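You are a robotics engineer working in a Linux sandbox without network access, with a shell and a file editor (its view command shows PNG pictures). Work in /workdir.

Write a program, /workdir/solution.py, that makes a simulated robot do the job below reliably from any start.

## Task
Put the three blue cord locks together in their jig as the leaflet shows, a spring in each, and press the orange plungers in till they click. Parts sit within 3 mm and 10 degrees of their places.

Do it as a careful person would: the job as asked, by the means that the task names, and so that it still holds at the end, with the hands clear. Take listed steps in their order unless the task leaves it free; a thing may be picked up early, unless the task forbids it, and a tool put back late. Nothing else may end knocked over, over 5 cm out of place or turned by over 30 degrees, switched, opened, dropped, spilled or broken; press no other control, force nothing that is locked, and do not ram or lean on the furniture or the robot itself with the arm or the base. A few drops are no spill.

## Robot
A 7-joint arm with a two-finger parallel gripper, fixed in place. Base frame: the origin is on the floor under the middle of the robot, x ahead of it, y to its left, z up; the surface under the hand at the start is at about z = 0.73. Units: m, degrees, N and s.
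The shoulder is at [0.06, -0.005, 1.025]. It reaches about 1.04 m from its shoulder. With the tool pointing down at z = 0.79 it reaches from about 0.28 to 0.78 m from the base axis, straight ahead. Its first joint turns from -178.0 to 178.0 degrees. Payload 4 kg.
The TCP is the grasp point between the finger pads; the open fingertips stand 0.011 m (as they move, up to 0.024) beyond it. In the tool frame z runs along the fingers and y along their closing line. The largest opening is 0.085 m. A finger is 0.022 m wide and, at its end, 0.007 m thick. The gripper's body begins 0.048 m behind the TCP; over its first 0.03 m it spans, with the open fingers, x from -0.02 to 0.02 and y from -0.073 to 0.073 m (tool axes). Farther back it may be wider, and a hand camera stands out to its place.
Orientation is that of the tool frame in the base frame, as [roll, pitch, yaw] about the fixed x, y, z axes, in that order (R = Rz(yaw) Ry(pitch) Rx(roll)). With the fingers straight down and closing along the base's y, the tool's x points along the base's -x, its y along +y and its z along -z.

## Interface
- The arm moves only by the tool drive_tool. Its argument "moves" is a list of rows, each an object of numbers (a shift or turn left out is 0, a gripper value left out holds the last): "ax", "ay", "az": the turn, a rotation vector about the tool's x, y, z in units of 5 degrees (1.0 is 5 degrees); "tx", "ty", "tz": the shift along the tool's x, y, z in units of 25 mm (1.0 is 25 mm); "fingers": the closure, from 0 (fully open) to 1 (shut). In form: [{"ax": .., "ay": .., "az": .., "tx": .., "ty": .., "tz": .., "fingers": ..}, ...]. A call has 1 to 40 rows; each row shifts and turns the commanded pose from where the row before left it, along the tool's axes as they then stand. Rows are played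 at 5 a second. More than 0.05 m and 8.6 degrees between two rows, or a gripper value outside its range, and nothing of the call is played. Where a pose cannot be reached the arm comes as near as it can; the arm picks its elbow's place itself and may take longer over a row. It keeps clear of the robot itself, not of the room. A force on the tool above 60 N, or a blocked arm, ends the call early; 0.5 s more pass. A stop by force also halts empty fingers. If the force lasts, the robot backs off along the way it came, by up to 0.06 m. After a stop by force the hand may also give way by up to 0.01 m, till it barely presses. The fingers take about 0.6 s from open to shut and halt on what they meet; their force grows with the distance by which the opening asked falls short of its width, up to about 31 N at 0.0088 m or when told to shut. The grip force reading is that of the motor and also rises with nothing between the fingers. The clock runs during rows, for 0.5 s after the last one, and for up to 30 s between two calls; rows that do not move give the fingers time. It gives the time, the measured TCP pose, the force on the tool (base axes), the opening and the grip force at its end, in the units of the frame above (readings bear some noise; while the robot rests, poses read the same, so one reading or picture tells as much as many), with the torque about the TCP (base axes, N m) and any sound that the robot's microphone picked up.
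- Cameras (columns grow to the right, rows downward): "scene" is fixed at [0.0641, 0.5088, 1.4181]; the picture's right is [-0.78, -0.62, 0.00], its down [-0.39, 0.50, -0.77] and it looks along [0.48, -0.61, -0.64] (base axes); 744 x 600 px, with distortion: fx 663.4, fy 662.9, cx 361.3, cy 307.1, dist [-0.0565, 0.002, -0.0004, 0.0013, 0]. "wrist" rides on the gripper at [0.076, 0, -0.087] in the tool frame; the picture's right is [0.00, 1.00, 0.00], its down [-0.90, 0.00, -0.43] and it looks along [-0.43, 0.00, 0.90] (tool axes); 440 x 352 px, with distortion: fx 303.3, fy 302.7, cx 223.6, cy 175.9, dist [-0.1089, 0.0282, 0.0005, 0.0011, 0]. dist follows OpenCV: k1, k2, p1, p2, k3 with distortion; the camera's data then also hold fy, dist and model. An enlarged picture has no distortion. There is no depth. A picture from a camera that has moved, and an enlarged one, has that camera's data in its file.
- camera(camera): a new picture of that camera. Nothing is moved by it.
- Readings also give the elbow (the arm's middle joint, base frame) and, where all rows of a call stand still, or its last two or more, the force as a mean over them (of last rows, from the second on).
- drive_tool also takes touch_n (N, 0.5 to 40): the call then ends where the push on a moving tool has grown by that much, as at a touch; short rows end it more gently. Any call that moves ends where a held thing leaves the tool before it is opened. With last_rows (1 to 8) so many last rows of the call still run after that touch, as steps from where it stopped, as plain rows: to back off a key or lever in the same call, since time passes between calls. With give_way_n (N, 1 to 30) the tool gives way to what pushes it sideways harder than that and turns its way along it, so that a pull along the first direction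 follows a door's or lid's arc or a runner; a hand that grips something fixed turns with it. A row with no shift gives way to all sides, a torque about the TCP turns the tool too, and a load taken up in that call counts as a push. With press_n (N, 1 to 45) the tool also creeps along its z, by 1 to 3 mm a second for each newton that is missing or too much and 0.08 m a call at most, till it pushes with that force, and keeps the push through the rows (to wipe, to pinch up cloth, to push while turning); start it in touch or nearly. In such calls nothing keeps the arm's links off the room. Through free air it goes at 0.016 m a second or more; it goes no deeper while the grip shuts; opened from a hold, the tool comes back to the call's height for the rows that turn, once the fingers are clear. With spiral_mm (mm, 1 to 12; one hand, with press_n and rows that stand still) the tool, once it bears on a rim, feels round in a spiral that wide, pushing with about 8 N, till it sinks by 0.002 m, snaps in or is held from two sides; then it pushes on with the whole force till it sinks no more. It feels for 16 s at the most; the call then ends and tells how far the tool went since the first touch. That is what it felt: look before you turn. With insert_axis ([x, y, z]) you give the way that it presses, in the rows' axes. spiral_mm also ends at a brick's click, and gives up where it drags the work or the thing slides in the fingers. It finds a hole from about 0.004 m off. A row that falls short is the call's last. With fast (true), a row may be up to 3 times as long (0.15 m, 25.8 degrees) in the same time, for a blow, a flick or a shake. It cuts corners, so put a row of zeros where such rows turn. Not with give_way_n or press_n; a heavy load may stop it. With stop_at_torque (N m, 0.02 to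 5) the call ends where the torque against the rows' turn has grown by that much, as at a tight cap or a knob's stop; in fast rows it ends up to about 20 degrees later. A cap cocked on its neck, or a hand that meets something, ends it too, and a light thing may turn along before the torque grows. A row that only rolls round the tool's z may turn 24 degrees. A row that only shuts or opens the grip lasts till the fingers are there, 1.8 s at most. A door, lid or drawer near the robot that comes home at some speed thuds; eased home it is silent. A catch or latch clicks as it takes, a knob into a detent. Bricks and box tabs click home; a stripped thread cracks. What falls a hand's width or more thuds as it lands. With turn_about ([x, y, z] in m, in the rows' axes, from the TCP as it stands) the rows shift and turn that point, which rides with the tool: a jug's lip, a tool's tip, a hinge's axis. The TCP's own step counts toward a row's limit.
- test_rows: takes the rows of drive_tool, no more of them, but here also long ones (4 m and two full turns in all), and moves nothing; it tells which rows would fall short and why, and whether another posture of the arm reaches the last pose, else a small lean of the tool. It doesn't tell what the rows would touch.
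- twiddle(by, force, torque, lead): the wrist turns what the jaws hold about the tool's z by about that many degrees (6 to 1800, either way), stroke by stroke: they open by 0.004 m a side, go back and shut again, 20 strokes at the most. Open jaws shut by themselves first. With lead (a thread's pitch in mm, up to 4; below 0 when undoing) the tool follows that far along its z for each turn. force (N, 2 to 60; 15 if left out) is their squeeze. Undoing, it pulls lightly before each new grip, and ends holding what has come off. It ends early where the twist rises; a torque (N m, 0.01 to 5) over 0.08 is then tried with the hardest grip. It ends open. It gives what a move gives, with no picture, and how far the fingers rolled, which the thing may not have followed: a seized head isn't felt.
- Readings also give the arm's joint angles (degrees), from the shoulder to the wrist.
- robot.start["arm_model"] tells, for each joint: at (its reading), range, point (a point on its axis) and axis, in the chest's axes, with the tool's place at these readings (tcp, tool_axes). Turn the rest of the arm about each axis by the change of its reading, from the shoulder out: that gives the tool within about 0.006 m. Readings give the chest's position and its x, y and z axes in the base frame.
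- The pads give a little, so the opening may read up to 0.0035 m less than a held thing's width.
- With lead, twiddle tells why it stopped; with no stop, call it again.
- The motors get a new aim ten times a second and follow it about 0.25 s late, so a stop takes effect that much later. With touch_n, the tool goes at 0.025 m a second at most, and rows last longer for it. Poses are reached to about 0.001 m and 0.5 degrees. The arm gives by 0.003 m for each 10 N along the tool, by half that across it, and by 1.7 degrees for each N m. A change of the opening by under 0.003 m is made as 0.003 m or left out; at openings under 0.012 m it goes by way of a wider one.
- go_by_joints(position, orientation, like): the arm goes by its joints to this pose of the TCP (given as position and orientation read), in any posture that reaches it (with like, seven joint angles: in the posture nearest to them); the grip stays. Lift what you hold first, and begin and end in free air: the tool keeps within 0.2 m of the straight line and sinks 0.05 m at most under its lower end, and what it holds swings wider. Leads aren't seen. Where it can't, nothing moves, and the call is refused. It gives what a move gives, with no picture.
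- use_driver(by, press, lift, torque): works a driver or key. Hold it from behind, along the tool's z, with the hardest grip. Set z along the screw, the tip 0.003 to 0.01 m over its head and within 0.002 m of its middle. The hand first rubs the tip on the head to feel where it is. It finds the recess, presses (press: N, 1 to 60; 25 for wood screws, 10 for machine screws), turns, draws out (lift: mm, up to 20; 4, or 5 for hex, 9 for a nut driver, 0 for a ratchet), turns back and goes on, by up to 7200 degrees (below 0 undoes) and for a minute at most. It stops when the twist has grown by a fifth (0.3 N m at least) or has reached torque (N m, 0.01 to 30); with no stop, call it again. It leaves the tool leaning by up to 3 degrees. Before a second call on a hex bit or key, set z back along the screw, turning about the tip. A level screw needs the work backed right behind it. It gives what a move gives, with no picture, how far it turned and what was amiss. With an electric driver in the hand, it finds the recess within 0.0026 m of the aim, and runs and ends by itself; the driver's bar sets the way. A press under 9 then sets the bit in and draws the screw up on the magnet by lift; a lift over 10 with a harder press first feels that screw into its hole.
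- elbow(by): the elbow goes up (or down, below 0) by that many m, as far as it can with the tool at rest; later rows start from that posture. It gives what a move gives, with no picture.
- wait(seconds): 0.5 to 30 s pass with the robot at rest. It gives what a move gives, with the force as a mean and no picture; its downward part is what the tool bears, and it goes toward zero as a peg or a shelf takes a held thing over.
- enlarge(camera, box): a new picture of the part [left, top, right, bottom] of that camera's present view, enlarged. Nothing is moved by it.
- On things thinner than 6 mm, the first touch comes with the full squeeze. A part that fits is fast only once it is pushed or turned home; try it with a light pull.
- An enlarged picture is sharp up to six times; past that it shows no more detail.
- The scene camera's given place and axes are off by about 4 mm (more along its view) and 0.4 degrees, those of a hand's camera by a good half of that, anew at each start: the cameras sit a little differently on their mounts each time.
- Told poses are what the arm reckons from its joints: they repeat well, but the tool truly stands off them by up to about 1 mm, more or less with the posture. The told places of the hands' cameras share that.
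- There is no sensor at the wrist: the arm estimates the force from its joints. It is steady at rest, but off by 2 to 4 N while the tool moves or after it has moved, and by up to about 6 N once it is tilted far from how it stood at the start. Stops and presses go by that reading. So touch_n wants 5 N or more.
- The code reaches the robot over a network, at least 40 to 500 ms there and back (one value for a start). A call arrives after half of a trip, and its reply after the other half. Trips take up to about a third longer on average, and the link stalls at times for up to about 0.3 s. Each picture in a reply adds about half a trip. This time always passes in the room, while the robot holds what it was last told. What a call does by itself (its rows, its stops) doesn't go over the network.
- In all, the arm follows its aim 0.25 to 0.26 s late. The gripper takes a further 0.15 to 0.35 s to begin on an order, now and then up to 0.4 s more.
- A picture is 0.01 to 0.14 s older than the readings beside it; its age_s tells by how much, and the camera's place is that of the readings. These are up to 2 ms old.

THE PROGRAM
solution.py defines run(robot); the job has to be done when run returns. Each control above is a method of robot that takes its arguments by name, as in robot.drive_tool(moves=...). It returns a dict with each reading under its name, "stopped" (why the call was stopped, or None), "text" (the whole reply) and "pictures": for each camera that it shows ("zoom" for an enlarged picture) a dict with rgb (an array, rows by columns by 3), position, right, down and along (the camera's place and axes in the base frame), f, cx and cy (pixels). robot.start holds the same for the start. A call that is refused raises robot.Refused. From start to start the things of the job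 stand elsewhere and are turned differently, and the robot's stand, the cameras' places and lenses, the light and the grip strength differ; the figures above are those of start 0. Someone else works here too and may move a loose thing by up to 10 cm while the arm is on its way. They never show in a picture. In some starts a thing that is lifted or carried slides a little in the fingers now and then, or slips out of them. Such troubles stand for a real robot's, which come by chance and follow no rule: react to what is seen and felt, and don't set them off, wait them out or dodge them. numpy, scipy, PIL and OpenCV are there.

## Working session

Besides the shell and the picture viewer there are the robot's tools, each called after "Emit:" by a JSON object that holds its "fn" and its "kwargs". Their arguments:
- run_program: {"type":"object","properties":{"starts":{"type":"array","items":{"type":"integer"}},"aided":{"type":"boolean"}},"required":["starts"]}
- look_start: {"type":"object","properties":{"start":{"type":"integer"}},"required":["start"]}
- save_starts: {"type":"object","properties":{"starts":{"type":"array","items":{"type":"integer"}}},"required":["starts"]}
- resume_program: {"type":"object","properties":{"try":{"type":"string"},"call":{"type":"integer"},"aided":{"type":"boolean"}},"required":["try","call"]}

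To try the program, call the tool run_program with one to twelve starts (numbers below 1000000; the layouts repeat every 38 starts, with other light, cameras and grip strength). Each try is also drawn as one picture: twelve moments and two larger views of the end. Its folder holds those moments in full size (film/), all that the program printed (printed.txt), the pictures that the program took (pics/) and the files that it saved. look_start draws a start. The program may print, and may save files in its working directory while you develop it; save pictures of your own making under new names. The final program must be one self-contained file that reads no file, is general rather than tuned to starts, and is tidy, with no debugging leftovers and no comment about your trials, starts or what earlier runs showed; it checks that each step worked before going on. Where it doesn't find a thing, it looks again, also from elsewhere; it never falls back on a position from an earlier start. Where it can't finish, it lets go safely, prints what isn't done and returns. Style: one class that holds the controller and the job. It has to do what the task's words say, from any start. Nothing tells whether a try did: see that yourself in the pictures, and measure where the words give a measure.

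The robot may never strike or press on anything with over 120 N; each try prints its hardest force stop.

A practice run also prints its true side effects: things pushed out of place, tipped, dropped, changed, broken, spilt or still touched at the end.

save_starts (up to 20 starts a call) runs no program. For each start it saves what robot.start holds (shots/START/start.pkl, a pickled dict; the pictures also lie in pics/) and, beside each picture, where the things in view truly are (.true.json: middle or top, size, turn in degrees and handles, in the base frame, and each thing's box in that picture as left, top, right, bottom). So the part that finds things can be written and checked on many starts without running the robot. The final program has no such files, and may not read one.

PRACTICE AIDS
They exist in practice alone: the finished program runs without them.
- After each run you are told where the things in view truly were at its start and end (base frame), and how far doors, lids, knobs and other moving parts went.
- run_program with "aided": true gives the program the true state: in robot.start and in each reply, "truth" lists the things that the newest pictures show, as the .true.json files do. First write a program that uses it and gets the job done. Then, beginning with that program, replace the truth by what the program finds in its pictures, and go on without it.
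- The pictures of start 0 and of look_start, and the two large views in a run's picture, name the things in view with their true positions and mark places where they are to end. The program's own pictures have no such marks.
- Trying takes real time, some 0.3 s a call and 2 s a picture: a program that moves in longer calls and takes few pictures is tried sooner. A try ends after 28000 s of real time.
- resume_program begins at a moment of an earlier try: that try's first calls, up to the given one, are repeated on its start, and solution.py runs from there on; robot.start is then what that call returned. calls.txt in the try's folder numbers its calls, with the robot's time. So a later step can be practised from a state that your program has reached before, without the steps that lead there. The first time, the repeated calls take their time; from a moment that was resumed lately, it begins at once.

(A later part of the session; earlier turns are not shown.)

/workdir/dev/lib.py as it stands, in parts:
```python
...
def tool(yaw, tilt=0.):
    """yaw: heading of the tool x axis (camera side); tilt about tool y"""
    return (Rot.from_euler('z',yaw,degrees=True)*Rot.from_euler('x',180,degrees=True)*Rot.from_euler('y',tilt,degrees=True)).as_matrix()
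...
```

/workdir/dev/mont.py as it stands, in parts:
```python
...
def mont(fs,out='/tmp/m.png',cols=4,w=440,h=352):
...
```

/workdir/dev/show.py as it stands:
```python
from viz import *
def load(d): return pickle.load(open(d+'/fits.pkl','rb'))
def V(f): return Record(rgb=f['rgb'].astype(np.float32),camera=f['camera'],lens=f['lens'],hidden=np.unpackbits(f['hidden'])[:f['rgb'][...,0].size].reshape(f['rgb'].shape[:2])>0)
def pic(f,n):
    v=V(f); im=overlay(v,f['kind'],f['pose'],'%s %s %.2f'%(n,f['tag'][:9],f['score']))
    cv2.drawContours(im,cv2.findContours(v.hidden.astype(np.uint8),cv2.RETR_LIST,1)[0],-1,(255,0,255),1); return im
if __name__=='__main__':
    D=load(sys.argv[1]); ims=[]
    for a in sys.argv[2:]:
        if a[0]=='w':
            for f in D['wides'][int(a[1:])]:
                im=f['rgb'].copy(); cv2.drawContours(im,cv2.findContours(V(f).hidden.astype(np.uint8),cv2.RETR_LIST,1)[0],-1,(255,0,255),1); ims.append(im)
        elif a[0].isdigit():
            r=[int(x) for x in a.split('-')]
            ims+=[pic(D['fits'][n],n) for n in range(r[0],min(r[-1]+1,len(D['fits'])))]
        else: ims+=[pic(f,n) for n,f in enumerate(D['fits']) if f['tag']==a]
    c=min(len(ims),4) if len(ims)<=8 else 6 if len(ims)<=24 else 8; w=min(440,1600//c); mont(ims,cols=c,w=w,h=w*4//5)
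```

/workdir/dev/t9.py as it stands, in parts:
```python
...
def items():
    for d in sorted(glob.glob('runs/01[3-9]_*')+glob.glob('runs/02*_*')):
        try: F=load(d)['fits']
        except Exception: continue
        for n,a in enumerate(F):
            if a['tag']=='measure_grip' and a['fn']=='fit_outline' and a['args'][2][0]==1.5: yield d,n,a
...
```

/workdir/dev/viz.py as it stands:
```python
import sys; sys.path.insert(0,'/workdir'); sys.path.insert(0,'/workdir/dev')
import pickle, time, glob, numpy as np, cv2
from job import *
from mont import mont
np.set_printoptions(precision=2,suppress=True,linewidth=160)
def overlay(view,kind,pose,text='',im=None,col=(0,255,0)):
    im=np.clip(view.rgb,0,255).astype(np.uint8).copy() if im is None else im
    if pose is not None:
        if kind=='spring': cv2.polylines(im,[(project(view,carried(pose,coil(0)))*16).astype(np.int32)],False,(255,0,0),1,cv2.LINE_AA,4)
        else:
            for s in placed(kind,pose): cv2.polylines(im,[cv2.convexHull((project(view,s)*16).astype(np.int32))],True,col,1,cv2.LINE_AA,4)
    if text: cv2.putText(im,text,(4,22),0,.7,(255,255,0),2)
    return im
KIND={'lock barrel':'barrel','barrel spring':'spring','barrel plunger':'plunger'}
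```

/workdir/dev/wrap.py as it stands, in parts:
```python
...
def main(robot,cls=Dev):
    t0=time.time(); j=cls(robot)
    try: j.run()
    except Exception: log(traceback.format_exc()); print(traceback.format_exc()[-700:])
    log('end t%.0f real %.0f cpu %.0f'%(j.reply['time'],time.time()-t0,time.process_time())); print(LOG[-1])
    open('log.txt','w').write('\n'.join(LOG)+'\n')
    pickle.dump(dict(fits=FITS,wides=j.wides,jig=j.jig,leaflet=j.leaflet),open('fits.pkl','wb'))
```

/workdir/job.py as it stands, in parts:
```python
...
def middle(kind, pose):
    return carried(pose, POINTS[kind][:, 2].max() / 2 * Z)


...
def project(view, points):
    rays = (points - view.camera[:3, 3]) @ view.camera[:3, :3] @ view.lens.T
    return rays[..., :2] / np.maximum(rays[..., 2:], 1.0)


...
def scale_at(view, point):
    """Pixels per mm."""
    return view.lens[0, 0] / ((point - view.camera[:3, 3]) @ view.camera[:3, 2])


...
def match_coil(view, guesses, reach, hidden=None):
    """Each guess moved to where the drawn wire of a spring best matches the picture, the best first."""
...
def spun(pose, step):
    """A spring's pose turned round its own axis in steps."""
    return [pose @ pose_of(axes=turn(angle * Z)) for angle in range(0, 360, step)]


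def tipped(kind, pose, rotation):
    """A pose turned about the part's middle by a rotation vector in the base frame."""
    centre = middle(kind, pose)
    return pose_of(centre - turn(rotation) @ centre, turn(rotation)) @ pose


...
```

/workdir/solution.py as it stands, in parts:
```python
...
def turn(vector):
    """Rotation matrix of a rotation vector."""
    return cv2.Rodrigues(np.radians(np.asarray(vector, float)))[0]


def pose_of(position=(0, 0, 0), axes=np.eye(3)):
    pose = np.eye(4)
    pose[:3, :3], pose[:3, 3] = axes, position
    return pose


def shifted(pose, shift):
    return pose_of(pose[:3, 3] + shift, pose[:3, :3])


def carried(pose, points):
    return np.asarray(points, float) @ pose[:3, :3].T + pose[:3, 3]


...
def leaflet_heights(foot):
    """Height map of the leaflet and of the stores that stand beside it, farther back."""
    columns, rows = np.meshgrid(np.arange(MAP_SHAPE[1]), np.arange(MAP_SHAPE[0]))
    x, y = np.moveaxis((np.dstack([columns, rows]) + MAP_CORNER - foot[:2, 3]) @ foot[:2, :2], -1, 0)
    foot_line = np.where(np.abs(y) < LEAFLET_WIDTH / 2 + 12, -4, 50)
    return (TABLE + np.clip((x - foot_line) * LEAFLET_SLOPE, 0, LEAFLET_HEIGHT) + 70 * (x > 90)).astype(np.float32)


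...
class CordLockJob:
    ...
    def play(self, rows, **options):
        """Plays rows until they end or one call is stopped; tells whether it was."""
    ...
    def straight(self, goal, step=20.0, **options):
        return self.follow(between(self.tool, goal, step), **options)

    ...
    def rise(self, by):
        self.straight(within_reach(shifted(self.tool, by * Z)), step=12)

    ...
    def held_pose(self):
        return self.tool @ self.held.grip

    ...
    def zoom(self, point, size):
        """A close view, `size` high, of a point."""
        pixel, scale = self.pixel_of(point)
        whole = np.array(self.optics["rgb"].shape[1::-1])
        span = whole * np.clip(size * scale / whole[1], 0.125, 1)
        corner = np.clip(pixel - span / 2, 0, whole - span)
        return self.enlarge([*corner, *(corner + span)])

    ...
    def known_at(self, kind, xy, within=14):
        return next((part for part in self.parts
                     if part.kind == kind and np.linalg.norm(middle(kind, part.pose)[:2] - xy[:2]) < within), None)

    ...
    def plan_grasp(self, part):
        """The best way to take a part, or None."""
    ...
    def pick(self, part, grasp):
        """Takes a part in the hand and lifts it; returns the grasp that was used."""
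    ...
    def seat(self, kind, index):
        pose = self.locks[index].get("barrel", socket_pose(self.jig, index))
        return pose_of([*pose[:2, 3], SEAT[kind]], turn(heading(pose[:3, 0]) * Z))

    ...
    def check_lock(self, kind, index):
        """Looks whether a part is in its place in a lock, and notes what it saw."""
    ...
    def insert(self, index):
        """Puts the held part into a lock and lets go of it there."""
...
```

View /tmp/m.png

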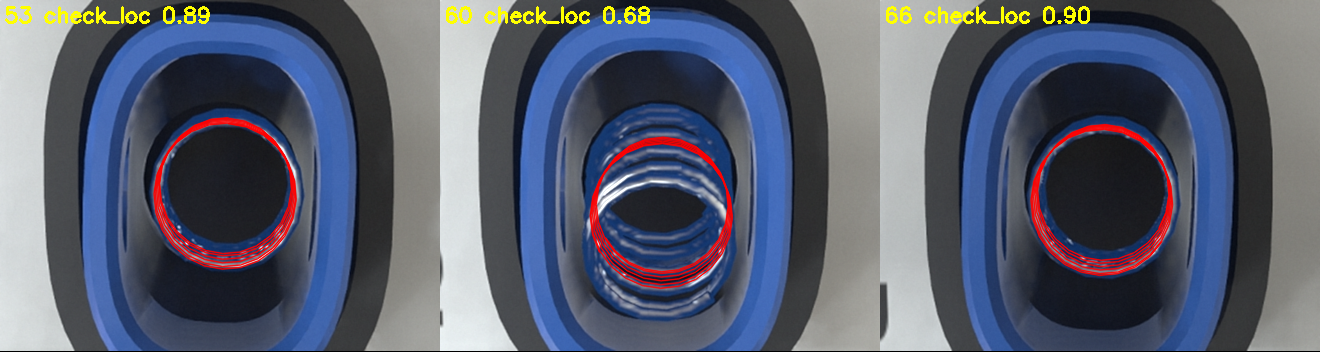

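View /workdir/runs/017_start18/film.png

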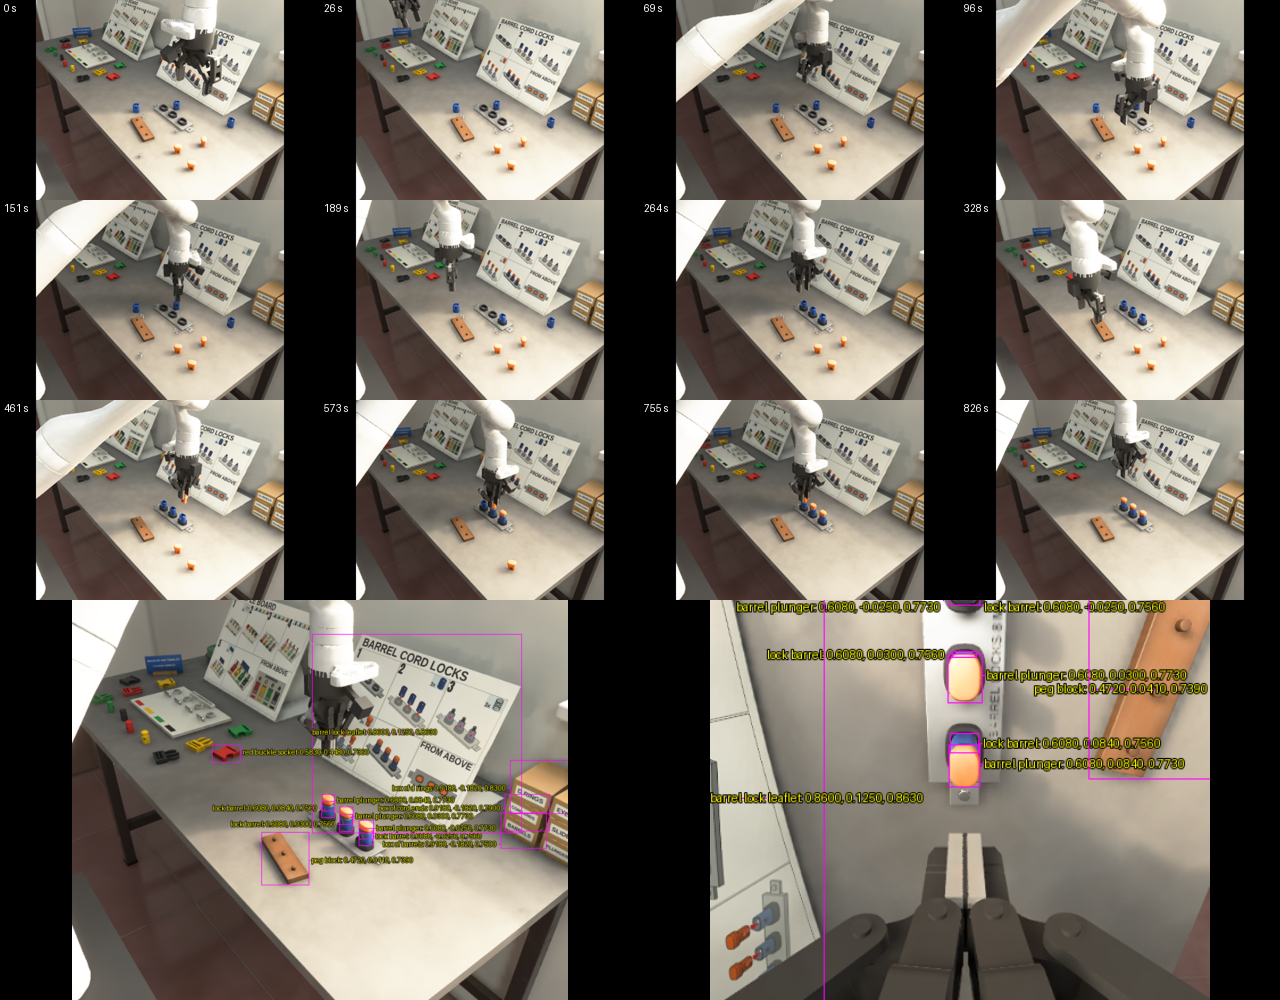

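```bash
cd /workdir && sed -n 1,43p runs/014_start2/log.txt | grep -v "calibrate socket" | cut -c1-260; sed -n 104,128p runs/014_start2/log.txt | cut -c1-200;  sed -n 137,170p runs/014_start2/log.txt | cut -c1-200; head -5 runs/014_start2/calls.txt
```

```text
t0 unfold
t3 survey 0
   calibrate (True, '[608.8 131.6 738. ] ax[0.0, 0.0, 1.0] h90', array([ 1.6, -0.8,  3.7]), [0.33, 0.02, 0.07], 'leaflet', '[763. 201. 730.] ax[0.0, 0.0, 1.0] h0')
    wide0 [('b', 680, 77, 0.87), ('b', 570, 111, 0.76), ('s', 415, 152, 0.83), ('p', 508, -6, 0.79), ('p', 548, 53, 0.73), ('b', 555, 363, 0.82), ('s', 462, -20, 0.65), ('s', 729, 20, 0.7), ('p', 537, -147, 0.74), ('s', 360, 236, 0.4), ('s', 360, 278, 0.5), ('
t61 check_spot barrel[680.  77.]
    #15 check_spot barrel 0.88 [679.7  77.  730. ] ax[-0.0, 0.0, 1.0] h24
t68 check_spot barrel[570. 111.]
    #16 check_spot barrel 0.78 [569.5 112.4 730. ] ax[-0.0, 0.0, 1.0] h108
t72 check_spot barrel[555. 363.]
    #17 check_spot barrel 0.90 [553.8 362.3 730. ] ax[-0.0, 0.0, 1.0] h47
t76 check_spot spring[415. 152.]
    #18 check_spot spring 0.95 [412.7 150.6 730. ] ax[0.0, 0.0, 1.0] h180
t80 check_spot spring[462. -20.]
    #19 check_spot spring 0.96 [459.2 -22.8 730. ] ax[0.0, 0.0, 1.0] h180
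t84 check_spot spring[729.  20.]
    #20 check_spot spring 0.94 [730.  23. 730.] ax[0.0, 0.0, 1.0] h-120
t89 check_spot plunger[508.  -6.]
    #21 check_spot plunger 0.95 [507.1  -5.  730. ] ax[-0.0, -0.01, 1.0] h5
t94 check_spot plunger[548.  53.]
    #22 check_spot plunger 0.90 [547.7  53.2 730.1] ax[-0.0, -0.0, 1.0] h73
t96 check_spot plunger[ 537. -147.]
    #23 check_spot plunger 0.95 [ 536.8 -147.   730.1] ax[-0.0, -0.0, 1.0] h-5
   plan_grasp barrel [569.5 112.4 754. ] yaw/tilt [107.6   0. ] gap 8 direct True rest 0 cost 0.3
t101 pick barrel[569.5 112.4 748. ]
    wide1 [('s', 415, 151, 1.06), ('b', 570, 112, 0.86), ('b', 674, 81, 0.88), ('p', 507, -4, 0.85), ('p', 548, 53, 0.8), ('p', 537, -147, 0.89), ('s', 479, 87, 0.65), ('s', 363, 100, 0.47), ('s', 359, 147, 0.46), ('s', 550, 71, 0.19), ('s', 359, 28, 0.16), ('
    #24 pick barrel 0.90 [569.5 112.3 730. ] ax[-0.0, -0.0, 1.0] h106
    #25 pick barrel 0.85 [569.9 112.3 730. ] ax[-0.0, -0.0, 1.0] h107
   plan_grasp barrel [569.8 112.3 754. ] yaw/tilt [107.3   0. ] gap 8 direct True rest 0 cost 0.2
    #53 check_lock spring 0.89 [609.7  75.9 741. ] ax[0.0, 0.0, 1.0] h88
   plan_grasp spring [412.7 150.6 737. ] yaw/tilt [90.  0.] gap 8 direct True rest 0 cost 0.2
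t276 pick spring[412.7 150.6 738. ]
    wide5 [('s', 412, 150, 0.94), ('p', 540, 61, 0.76), ('s', 458, -17, 0.38), ('s', 259, 112, 0.64), ('s', 277, 119, 0.55), ('s', 326, 196, 0.51), ('s', 323, 145, 0.47), ('s', 210, 169, 0.65), ('s', 
t282 check_spot spring[337. 175.]
    #54 check_spot spring 0.50 [323.2 170.5 736. ] ax[1.0, -0.0, 0.0] h-90
    #55 pick spring 0.93 [412.5 150.1 730. ] ax[0.0, 0.0, 1.0] h-150
    #56 pick spring 0.93 [412.5 150.4 730. ] ax[0.0, 0.0, 1.0] h180
   plan_grasp spring [412.5 150.4 737. ] yaw/tilt [90.  0.] gap 8 direct True rest 0 cost 0.2
t300 insert 1
    #57 measure_grip spring 0.83 [609.7 130.  826.8] ax[0.01, 0.0, 1.0] h-31
   measure_grip (True, '[ 0.1  0.5 30.8] ax[0.0, 0.0, -1.0] h120', 'w11.5')
    #58 insert seated barrel 0.81 [609.2 131.1 738. ] ax[-0.0, 0.0, 1.0] h89
    #59 measure_grip spring 0.84 [608.7 131.3 779.3] ax[-0.01, -0.0, 1.0] h-31
   measure_grip (True, '[ 0.1  0.7 30.8] ax[-0.0, 0.0, -1.0] h120', 'w11.5')
   lower_into (True, 'foot-seat', array([ 0. ,  0.6, 27.9]), 'F', array([-1. ,  1.1,  0.4]))
t317 check_lock spring 1
    #60 check_lock spring 0.68 [609.7 128.4 741. ] ax[0.0, 0.0, 1.0] h-151
   plan_grasp spring [459.2 -22.8 737. ] yaw/tilt [90.  0.] gap 8 direct True rest 0 cost 0.2
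t320 pick spring[459.2 -22.8 738. ]
    wide6 [('p', 546, 52, 0.86), ('s', 458, -24, 0.95), ('p', 506, -6, 0.79), ('s', 358, 12, 0.35), ('s', 463, 65, 0.24), ('s', 315, -13, 0.38), ('s', 311, -59, 0.29), ('s', 340, 18, 0.2), ('s', 338, 
    #61 pick spring 0.93 [459. -23. 730.] ax[0.0, 0.0, 1.0] h-60
    #62 pick spring 0.96 [459.3 -23.  730. ] ax[0.0, 0.0, 1.0] h180
   plan_grasp spring [459.3 -23.  737. ] yaw/tilt [90.  0.] gap 8 direct True rest 0 cost 0.2
t346 insert 2
   plan_grasp plunger [547.7  53.1 752.1] yaw/tilt [72.8  0. ] gap 8 direct True rest 0 cost 0.3
t366 pick plunger[547.7  53.1 746.1]
    wide7 [('p', 507, -4, 0.85), ('p', 548, 53, 0.76), ('p', 536, -145, 0.85), ('s', 362, 120, 0.75), ('s', 364, 69, 0.49), ('s', 550, 69, 0.22), ('s', 514, 11, 0.15), ('b', 320, -146, 0.98), ('s', 29
    #67 pick plunger 0.92 [547.4  53.4 730.1] ax[-0.0, -0.0, 1.0] h73
    #68 pick plunger 0.90 [547.4  53.1 730.1] ax[-0.0, -0.0, 1.0] h73
   plan_grasp plunger [547.4  53.  752.1] yaw/tilt [72.5  0. ] gap 8 direct True rest 0 cost 0.2
t389 insert 0
    #69 measure_grip plunger 0.65 [610.2  76.9 827.9] ax[-0.0, 0.01, 1.0] h86
    #70 measure_grip plunger 0.66 [610.1  76.8 827.8] ax[0.0, 0.01, 1.0] h86
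   measure_grip (True, '[-0.3  0.6 46. ] ax[0.0, 0.0, -1.0] h2', 'w18.9')
    #71 insert seated barrel 0.81 [609.4  76.7 738.1] ax[-0.0, -0.0, 1.0] h87
    #72 measure_grip plunger 0.67 [608.9  77.1 779.1] ax[-0.0, -0.01, 1.0] h87
    #73 measure_grip plunger 0.67 [608.9  77.1 778.8] ax[-0.0, -0.02, 1.0] h87
   measure_grip (True, '[ 0.4  0.1 45.9] ax[-0.01, 0.0, -1.0] h2', 'w18.9')
   lower_into (True, 'foot-seat', array([-0. , -0.1,  0.8]), 'F', array([-1.8, -0.2,  3.5]))
t405 check_lock plunger 0
    #74 check_lock seated plunger 0.92 [609.8  75.7 757.6] ax[-0.0, 0.0, 1.0] h89
   plan_grasp plunger [507.1  -5.2 752. ] yaw/tilt [5. 0.] gap 8 direct True rest 0 cost 0.4
t407 pick plunger[507.1  -5.1 746. ]
    wide8 [('p', 506, -5, 0.75), ('s', 364, 58, 0.67), ('p', 538, -129, 0.44), ('s', 365, -2, 0.48), ('s', 326, 74, 0.7), ('s', 254, 72, 0.61), ('s', 580, 48, 0.21), ('s', 282, 72, 0.72), ('s', 516, 7
    #75 pick plunger 0.94 [506.6  -4.5 730.1] ax[-0.0, -0.0, 1.0] h6
    #76 pick plunger 0.94 [506.6  -5.1 730.1] ax[-0.0, -0.0, 1.0] h5
   plan_grasp plunger [506.5  -5.1 752.1] yaw/tilt [5.2 0. ] gap 8 direct True rest 0 cost 0.1
t433 insert 1
    #77 measure_grip plunger 0.70 [609.5 131.7 827.6] ax[0.0, -0.01, 1.0] h87
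    #78 measure_grip plunger 0.70 [609.4 131.5 827.2] ax[0.0, -0.02, 1.0] h87
   measure_grip (True, '[ 0.5  0.9 45.8] ax[-0.02, -0.0, -1.0] h2', 'w18.9')
    #79 insert seated barrel 0.80 [609.2 130.9 738. ] ax[-0.0, 0.0, 1.0] h89
    #80 measure_grip plunger 0.70 [609.4 130.8 778.8] ax[-0.0, 0.0, 1.0] h90
    #81 measure_grip plunger 0.70 [609.4 131.1 779.3] ax[-0.0, 0.0, 1.0] h90
   measure_grip (True, '[ 0.6  0.5 45.6] ax[-0.01, -0.0, -1.0] h1', 'w18.9')
   lower_into (True, 'foot-seat', array([ 0.3, -0. ,  1.1]), 'F', array([-2.6,  1.4,  3.3]))
t449 check_lock plunger 1
    #82 check_lock seated plunger 0.91 [609.5 130.  757.6] ax[-0.0, 0.0, 1.0] h90
1 3.4 s go_by_joints
2 7.2 s drive_tool
3 7.6 s enlarge
4 8.1 s enlarge
5 11.9 s drive_tool
```

```bash
cd /workdir && cat > dev/exp_lean.py <<'EOF'
import sys
sys.path.insert(0,'/workdir/dev')
from wrap import *
import pickle
class Exp(Dev):
    def setup(s):
        D=pickle.load(open('/workdir/runs/014_start2/fits.pkl','rb'))
        s.jig,s.leaflet=D['jig'],D['leaflet']; s.fixed_heights=leaflet_heights(s.leaflet)
        s.mount=pose_of([1.6,-.8,3.7],turn([.33,.02,.07]))
        for i,n in enumerate((31,39,47)): s.locks[i]['barrel']=D['fits'][n]['pose']
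        for n in (19,21,22,23): f=D['fits'][n]; s.parts.append(Record(kind=f['kind'],pose=f['pose']))
    def truth(s,tag):
        r=s.robot.camera(camera='wrist')
        for t in r.get('truth',[]):
            if 'spring' in str(t.get('name')) or 'plunger' in str(t.get('name')): print(tag,{k:v for k,v in t.items() if k!='box'})
    def run(s):
        s.setup(); s.check_lock('spring',1); s.truth('before')
        p=s.known_at('plunger',np.array([547.7,53.2])); s.pick(p,s.plan_grasp(p))
        s.release=lambda room:None
        s.insert(1); print('inserted',s.held_pose()[:3,3],s.force)
        s.rise(45); held=s.held
        # look past the held plunger
        s.straight(shifted(s.tool,-45*s.tool[:3,0])); s.zoom(carried(s.seat('spring',1),16*Z),40); s.truth('after seat')
        s.insert(1); f0=s.force[2]
        for i in range(4):
            s.play([{'tz':1.5/25}]); print('push',s.held_pose()[:3,3],s.force,s.snaps)
            if s.force[2]>11: break
        s.rise(45); s.straight(shifted(s.tool,-45*s.tool[:3,0])); s.zoom(carried(s.seat('spring',1),16*Z),40); s.truth('after push')
def run(robot): main(robot,Exp)
EOF
cp dev/exp_lean.py solution.py
```

```text
(no output)
```

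Emit:
{"fn": "resume_program", "kwargs": {"try": "014_start2", "call": 199, "aided": true}}

```text
start 2: the program crashed; ended at 320 s after 0 calls; force stops 0; side effects: none; picture: runs/018_start2/film.png
truly, at the start (base frame, m): lock barrel middle [0.569, 0.111, 0.748], turned -73.0 degrees; barrel spring middle [0.729, 0.022, 0.738], turned -165.0 degrees; lock barrel middle [0.679, 0.076, 0.748], turned -155.0 degrees; barrel spring middle [0.412, 0.149, 0.738], turned -45.0 degrees; lock barrel middle [0.554, 0.361, 0.748], turned -133.0 degrees; barrel spring middle [0.458, -0.024, 0.738], turned -52.0 degrees; barrel plunger middle [0.547, 0.052, 0.746], turned 73.0 degrees; barrel plunger middle [0.535, -0.148, 0.746], turned -5.0 degrees; barrel plunger middle [0.506, -0.007, 0.746], turned -175.0 degrees; peg block middle [0.478, 0.13, 0.739], turned -90.0 degrees; box of eyelets middle [0.918, -0.165, 0.83], turned -91.0 degrees
truly, at the end (base frame, m): lock barrel middle [0.608, 0.076, 0.756], turned -93.0 degrees; barrel spring middle [0.609, 0.076, 0.749], turned -122.0 degrees; lock barrel middle [0.608, 0.13, 0.756], turned -91.0 degrees; barrel spring middle [0.608, 0.128, 0.751], turned -43.0 degrees; lock barrel middle [0.608, 0.186, 0.756], turned -93.0 degrees; barrel spring middle [0.458, -0.024, 0.738], turned -52.0 degrees; barrel plunger middle [0.547, 0.052, 0.746], turned 73.0 degrees; barrel plunger middle [0.535, -0.148, 0.746], turned -5.0 degrees; barrel plunger middle [0.506, -0.007, 0.746], turned -175.0 degrees; peg block middle [0.478, 0.13, 0.739], turned -90.0 degrees; barrel lock leaflet middle [0.855, 0.194, 0.863], turned -89.0 degrees; box of d rings middle [0.918, -0.082, 0.83], turned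 -87.0 degrees; box of barrels middle [0.918, -0.082, 0.75], turned -90.0 degrees; box of eyelets middle [0.918, -0.165, 0.83], turned -91.0 degrees
Traceback (most recent call last):
  File "solution.py", line 29, in run
    def run(robot): main(robot,Exp)
                    ~~~~^^^^^^^^^^^
  File "/workdir/dev/wrap.py", line 57, in main
    t0=time.time(); j=cls(robot)
                      ~~~^^^^^^^
  File "/workdir/job.py", line 766, in __init__
    self.optics = robot.start["pictures"]["wrist"]
                  ~~~~~~~~~~~~~~~~~~~~~~~^^^^^^^^^
KeyError: 'wrist'
```

```bash
cd /workdir && python3 - <<'EOF'
s=open('dev/exp_lean.py').read()
s=s.replace("def run(robot): main(robot,Exp)","def run(robot):\n    print(list(robot.start['pictures']))\n    robot.start['pictures']['wrist']=robot.camera(camera='wrist')['pictures']['wrist']\n    main(robot,Exp)")
open('dev/exp_lean.py','w').write(s)
EOF
cp dev/exp_lean.py solution.py
```

```text
(no output)
```

Emit:
{"fn": "resume_program", "kwargs": {"try": "014_start2", "call": 199, "aided": true}}

```text
start 2: the program ran to its end; ended at 384 s after 49 calls; force stops 0; side effects: bl plunger0 is still touched; picture: runs/019_start2/film.png
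truly, at the start (base frame, m): lock barrel middle [0.569, 0.111, 0.748], turned -73.0 degrees; barrel spring middle [0.729, 0.022, 0.738], turned -165.0 degrees; lock barrel middle [0.679, 0.076, 0.748], turned -155.0 degrees; barrel spring middle [0.412, 0.149, 0.738], turned -45.0 degrees; lock barrel middle [0.554, 0.361, 0.748], turned -133.0 degrees; barrel spring middle [0.458, -0.024, 0.738], turned -52.0 degrees; barrel plunger middle [0.547, 0.052, 0.746], turned 73.0 degrees; barrel plunger middle [0.535, -0.148, 0.746], turned -5.0 degrees; barrel plunger middle [0.506, -0.007, 0.746], turned -175.0 degrees; peg block middle [0.478, 0.13, 0.739], turned -90.0 degrees; box of eyelets middle [0.918, -0.165, 0.83], turned -91.0 degrees
truly, at the end (base frame, m): lock barrel middle [0.608, 0.076, 0.756], turned -93.0 degrees; barrel spring middle [0.609, 0.076, 0.749], turned -122.0 degrees; lock barrel middle [0.608, 0.129, 0.756], turned -90.0 degrees; barrel spring middle [0.608, 0.129, 0.749], turned -42.0 degrees; lock barrel middle [0.608, 0.186, 0.756], turned -93.0 degrees; barrel spring middle [0.458, -0.024, 0.738], turned -52.0 degrees; barrel plunger middle [0.608, 0.084, 0.811], turned 90.0 degrees; barrel plunger middle [0.535, -0.148, 0.746], turned -5.0 degrees; barrel plunger middle [0.506, -0.007, 0.746], turned -175.0 degrees; peg block middle [0.478, 0.13, 0.739], turned -90.0 degrees; barrel lock leaflet middle [0.855, 0.194, 0.863], turned -89.0 degrees; box of d rings middle [0.918, -0.082, 0.83], turned -87.0 degrees; box of eyelets middle [0.918, -0.165, 0.83], turned -91.0 degrees; box of sliders middle [0.918, -0.165, 0.79], turned -88.0 degrees; box of plungers middle [0.918, -0.165, 0.75], turned -89.0 degrees
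5, 0.11, 0.04], 'yaw': -89.0, 'tilt': 0, 'foot_top_z': [0.73, 0.77]}
inserted [609.1 130.9 758.6] [-0.9 -1.   1.5]
after seat {'name': 'barrel spring', 'centre': [0.609, 0.076, 0.749], 'size': [0.012, 0.012, 0.016], 'yaw': -122.0, 'tilt': 0, 'foot_top_z': [0.741, 0.757]}
after seat {'name': 'barrel spring', 'centre': [0.608, 0.129, 0.749], 'size': [0.012, 0.012, 0.016], 'yaw': -43.0, 'tilt': 0, 'foot_top_z': [0.741, 0.757]}
after seat {'name': 'barrel spring', 'centre': [0.458, -0.024, 0.738], 'size': [0.012, 0.012, 0.016], 'yaw': -52.0, 'tilt': 0, 'foot_top_z': [0.73, 0.746]}
after seat {'name': 'barrel plunger', 'centre': [0.608, 0.084, 0.819], 'size': [0.026, 0.019, 0.032], 'yaw': 90.0, 'tilt': 0, 'foot_top_z': [0.803, 0.835]}
after seat {'name': 'barrel plunger', 'centre': [0.535, -0.148, 0.746], 'size': [0.026, 0.019, 0.032], 'yaw': -5.0, 'tilt': 0, 'foot_top_z': [0.73, 0.762]}
after seat {'name': 'barrel plunger', 'centre': [0.506, -0.007, 0.746], 'size': [0.026, 0.019, 0.032], 'yaw': -175.0, 'tilt': 0, 'foot_top_z': [0.73, 0.762]}
after seat {'name': 'box of plungers', 'centre': [0.918, -0.165, 0.75], 'size': [0.075, 0.11, 0.04], 'yaw': -89.0, 'tilt': 0, 'foot_top_z': [0.73, 0.77]}
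push [608.8 130.8 758.2] [-2.   1.1  5.8] 0
push [609.6 130.9 758.1] [-2.1  0.8  7.5] 0
push [609.9 130.9 758.1] [-1.6  0.3  8.8] 0
push [610.1 131.1 757.9] [-2.2  0.1 11.8] 0
after push {'name': 'barrel spring', 'centre': [0.609, 0.076, 0.749], 'size': [0.012, 0.012, 0.016], 'yaw': -122.0, 'tilt': 0, 'foot_top_z': [0.741, 0.757]}
after push {'name': 'barrel spring', 'centre': [0.608, 0.129, 0.749], 'size': [0.012, 0.012, 0.016], 'yaw': -42.0, 'tilt': 0, 'foot_top_z': [0.741, 0.757]}
after push {'name': 'barrel spring', 'centre': [0.458, -0.024, 0.738], 'size': [0.012, 0.012, 0.016], 'yaw': -52.0, 'tilt': 0, 'foot_top_z': [0.73, 0.746]}
after push {'name': 'barrel plunger', 'centre': [0.608, 0.084, 0.811], 'size': [0.026, 0.019, 0.032], 'yaw': 90.0, 'tilt': 0, 'foot_top_z': [0.795, 0.827]}
after push {'name': 'barrel plunger', 'centre': [0.535, -0.148, 0.746], 'size': [0.026, 0.019, 0.032], 'yaw': -5.0, 'tilt': 0, 'foot_top_z': [0.73, 0.762]}
after push {'name': 'barrel plunger', 'centre': [0.506, -0.007, 0.746], 'size': [0.026, 0.019, 0.032], 'yaw': -175.0, 'tilt': 0, 'foot_top_z': [0.73, 0.762]}
after push {'name': 'box of plungers', 'centre': [0.918, -0.165, 0.75], 'size': [0.075, 0.11, 0.04], 'yaw': -89.0, 'tilt': 0, 'foot_top_z': [0.73, 0.77]}
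end t383 real 43 cpu 3
```

```bash
cd /workdir && grep "^before" runs/019_start2/printed.txt | head -3; cat > dev/t12.py <<'EOF'
import sys,glob; sys.path.insert(0,'/workdir');sys.path.insert(0,'/workdir/dev')
from show import *
from multiprocessing import Pool
np.set_printoptions(precision=2,suppress=True,linewidth=200)
runs=[d for d in sorted(glob.glob('runs/01[3-6]_*')) if os.path.exists(d+'/fits.pkl')]
I=[];C=[]
for d in runs:
    F=load(d)['fits']
    I+=[(d,n,f) for n,f in enumerate(F) if f['kind']=='spring' and f['tag']=='check_lock']
    C.append((d,load(d)['jig'],[dict(camera=f['camera'],lens=f['lens'],pose=f['pose']) for f in F if f['tag']=='calibrate' and f['score']>.6]))
def work(it):
    d,n,f=it; v=V(f); seat=f['args'][0][0]
    guesses=[tipped('spring',seat,a*seat[:3,1]) for a in(0,-11,11,-22,22)]
    return match_coil(v,[p for g in guesses for p in spun(g,60)],2.5)[0].score
R=np.array(Pool(2).map(work,I))
for i in np.argsort([f['score'] for d,n,f in I])[:14]: print(I[i][0],I[i][1],round(I[i][2]['score'],2),round(R[i],2))
for d,jig,S in C:
    def misses(st,pitch=None):
        mount=pose_of(st[:3],turn(st[3:6])); moved=jig@pose_of([*st[6:8],0],turn(st[8]*Z)); e=[]
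        for f in S:
            c=middle('socket',f['pose']); idx=np.round(carried(np.linalg.inv(jig),c)[0]/54)
            v=Record(camera=f['camera'],lens=f['lens']); t=Record(camera=f['camera']@mount,lens=f['lens'])
            e+=list((project(t,middle('socket',moved@pose_of(idx*(pitch or st[9])*X)))-project(v,c))/scale_at(v,c)/.5)
        return np.r_[e,st[:3]/1.5,st[3:6]/.2]
    a=least_squares(misses,np.r_[np.zeros(9),54],loss='soft_l1'); b=[least_squares(misses,np.zeros(9),loss='soft_l1',args=(p,)) for p in(53.7,55)]
    print(d[-11:],len(S),'pitch %.2f'%a.x[9],a.x[:3],'cost %.1f'%a.cost,[(round(x.cost,1),round(x.x[2],1)) for x in b])
EOF
sed -i '1s/import sys,glob/import sys,glob,os/' dev/t12.py; python3 dev/t12.py | sed 's/np.float64//g'
```

```text
before {'name': 'barrel spring', 'centre': [0.609, 0.076, 0.749], 'size': [0.012, 0.012, 0.016], 'yaw': -122.0, 'tilt': 0, 'foot_top_z': [0.741, 0.757]}
before {'name': 'barrel spring', 'centre': [0.608, 0.128, 0.751], 'size': [0.012, 0.012, 0.016], 'yaw': -43.0, 'tilt': 20, 'foot_top_z': [0.741, 0.762]}
before {'name': 'barrel spring', 'centre': [0.458, -0.024, 0.738], 'size': [0.012, 0.012, 0.016], 'yaw': -52.0, 'tilt': 0, 'foot_top_z': [0.73, 0.746]}
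runs/016_start18 207 0.41 0.51
runs/016_start18 180 0.42 0.58
runs/016_start18 117 0.42 0.57
runs/016_start18 152 0.42 0.58
runs/015_start24 64 0.66 0.84
runs/014_start2 60 0.68 0.84
runs/016_start44 82 0.69 0.85
runs/016_start31 69 0.72 0.86
runs/016_start28 82 0.74 0.84
runs/014_start3 65 0.77 0.8
runs/015_start18 102 0.79 0.84
runs/015_start23 76 0.79 0.84
runs/016_start27 68 0.88 0.88
runs/015_start22 68 0.89 0.89
013_start10 15 pitch 55.46 [-0.41 -0.05  1.08] cost 2.4 [((13.0), (6.8)), ((3.3), (2.6))]
013_start11 15 pitch 54.95 [ 0.48 -1.28  0.29] cost 2.1 [((8.4), (4.5)), ((2.1), (0.1))]
013_start12 15 pitch 55.19 [0.66 0.19 0.8 ] cost 3.8 [((11.3), (5.9)), ((3.9), (1.4))]
013_start21 15 pitch 54.79 [-1.4   0.67  0.05] cost 2.4 [((8.0), (3.2)), ((2.7), (-0.5))]
013_start32 15 pitch 55.16 [ 1.   -0.91  0.31] cost 5.3 [((13.8), (4.6)), ((5.4), (0.7))]
013_start36 15 pitch 54.90 [ 1.15  0.33 -1.38] cost 6.6 [((12.7), (1.7)), ((6.6), (-1.7))]
014_start13 15 pitch 54.96 [-1.66  0.81 -1.77] cost 4.1 [((10.7), (2.1)), ((4.1), (-1.9))]
/014_start2 15 pitch 55.16 [ 1.67 -1.56 -0.55] cost 6.0 [((13.9), (3.7)), ((6.1), (-0.1))]
/014_start3 14 pitch 55.40 [0.52 0.5  3.66] cost 4.3 [((13.2), (9.3)), ((4.9), (5.0))]
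014_start36 15 pitch 54.96 [ 1.01  0.4  -1.67] cost 6.4 [((13.0), (1.6)), ((6.4), (-1.8))]
/014_start4 15 pitch 55.36 [ 1.07 -0.69  1.66] cost 5.8 [((14.1), (7.5)), ((6.2), (2.9))]
/014_start5 15 pitch 55.25 [ 1.2  -1.48  1.1 ] cost 3.7 [((12.0), (6.0)), ((3.9), (1.9))]
/014_start8 15 pitch 54.81 [-3.79 -0.67 -0.66] cost 3.7 [((9.7), (2.7)), ((3.9), (-1.2))]
/014_start9 15 pitch 54.58 [ 1.62 -1.82 -0.42] cost 1.9 [((5.8), (2.3)), ((2.8), (-1.8))]
015_start14 14 pitch 55.21 [-0.53  0.71  1.87] cost 3.5 [((11.4), (6.8)), ((3.6), (2.6))]
015_start15 15 pitch 55.45 [-1.44 -0.    0.14] cost 5.2 [((16.0), (5.8)), ((6.1), (1.4))]
015_start16 15 pitch 55.03 [0.92 1.   0.41] cost 1.8 [((9.1), (4.7)), ((1.8), (0.5))]
015_start17 15 pitch 55.11 [-1.37 -0.04 -0.04] cost 1.6 [((10.3), (4.0)), ((1.7), (0.3))]
015_start18 14 pitch 54.99 [-0.36 -0.03  0.89] cost 4.9 [((9.6), (4.9)), ((4.9), (0.9))]
015_start19 15 pitch 54.53 [ 2.68  1.41 -0.94] cost 4.5 [((7.9), (1.7)), ((5.3), (-2.6))]
015_start20 15 pitch 55.13 [ 0.66 -0.78  0.86] cost 3.8 [((11.4), (5.3)), ((3.8), (1.3))]
015_start22 15 pitch 54.79 [-1.76 -0.39  0.28] cost 3.1 [((8.0), (3.9)), ((3.3), (-0.3))]
015_start23 15 pitch 54.63 [-0.06 -0.58 -0.01] cost 2.1 [((6.1), (3.1)), ((2.8), (-1.2))]
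015_start24 15 pitch 55.00 [ 0.14 -0.3  -1.25] cost 2.8 [((10.3), (2.7)), ((2.8), (-1.3))]
015_start25 15 pitch 54.62 [-2.43  1.58 -1.18] cost 4.3 [((8.5), (1.6)), ((4.9), (-2.5))]
015_start26 15 pitch 55.54 [-1.68 -1.15  2.21] cost 6.1 [((16.9), (8.2)), ((7.1), (3.9))]
016_start18 14 pitch 54.99 [-0.31 -0.11  0.85] cost 5.2 [((9.9), (4.9)), ((5.2), (0.8))]
016_start25 15 pitch 54.65 [-2.38  1.69 -1.29] cost 4.8 [((9.2), (1.6)), ((5.3), (-2.5))]
016_start27 15 pitch 54.75 [-0.04 -0.7  -0.02] cost 2.5 [((7.3), (3.3)), ((2.8), (-0.8))]
016_start28 15 pitch 55.05 [0.1  0.58 0.08] cost 2.6 [((10.3), (3.9)), ((2.6), (0.2))]
016_start30 15 pitch 54.76 [ 0.94 -0.01 -1.98] cost 3.5 [((8.1), (1.5)), ((3.6), (-2.9))]
016_start31 15 pitch 54.59 [ 0.15 -1.37 -3.15] cost 3.8 [((6.7), (-0.4)), ((4.5), (-4.5))]
016_start34 15 pitch 54.83 [ 0.1  -1.88 -0.34] cost 2.7 [((8.7), (3.1)), ((2.9), (-0.8))]
016_start35 15 pitch 54.68 [ 1.06  0.25 -1.27] cost 1.8 [((6.4), (1.6)), ((2.2), (-2.3))]
016_start37 15 pitch 54.90 [-0.17 -0.63 -2.87] cost 6.3 [((11.1), (0.7)), ((6.4), (-3.2))]
016_start38 15 pitch 55.45 [ 0.29 -2.59  1.3 ] cost 8.1 [((16.5), (7.8)), ((8.8), (3.0))]
016_start39 15 pitch 54.79 [-1.15  0.59 -1.14] cost 1.8 [((7.5), (2.1)), ((2.0), (-1.8))]
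016_start44 15 pitch 55.43 [-0.89  2.24  1.98] cost 4.2 [((14.1), (7.1)), ((4.9), (3.3))]
```

```bash
cd /workdir && cat > dev/t13.py <<'EOF'
import sys,glob,os; sys.path.insert(0,'/workdir');sys.path.insert(0,'/workdir/dev')
from show import *
kind,lo,hi=sys.argv[1],float(sys.argv[2]),float(sys.argv[3]); pat=sys.argv[4] if len(sys.argv)>4 else 'runs/01[3-6]_*'
runs=[d for d in sorted(glob.glob(pat)) if os.path.exists(d+'/fits.pkl')]
I=[];S=[]
for d in runs:
    for n,f in enumerate(load(d)['fits']):
        if f['kind']==kind and f['fn']=='find_resting':
            S.append(f['score'])
            if lo<f['score']<hi: I.append((f['score'],d,n,f))
print(np.histogram(S,np.arange(.3,1.01,.05))[0])
I.sort(key=lambda x:-x[0])
for s,d,n,f in I[:24]: print(d[-11:],n,round(s,2),end='; ')
ims=[pic(f,n) for s,d,n,f in I[:24]]
mont(ims,cols=6,w=260,h=208)
EOF
python3 dev/t13.py spring .56 .78
```

```text
[ 20  63  49  19  16  25  24   0   6   4   7  56 294  31]
016_start44 28 0.78; 016_start18 147 0.75; 016_start18 148 0.75; 016_start18 112 0.74; 016_start18 113 0.74; 016_start18 149 0.73; 016_start44 29 0.73; 016_start18 114 0.72; 016_start18 139 0.64; 016_start18 125 0.64; 015_start18 87 0.64; 016_start18 142 0.63; 016_start18 88 0.63; 016_start18 198 0.63; 016_start18 187 0.63; 016_start18 160 0.62; 016_start18 98 0.62; 016_start18 137 0.61; 016_start18 90 0.61; 016_start18 185 0.61; 015_start18 90 0.61; 016_start18 161 0.61; 016_start18 123 0.61; 016_start18 158 0.6; 
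```

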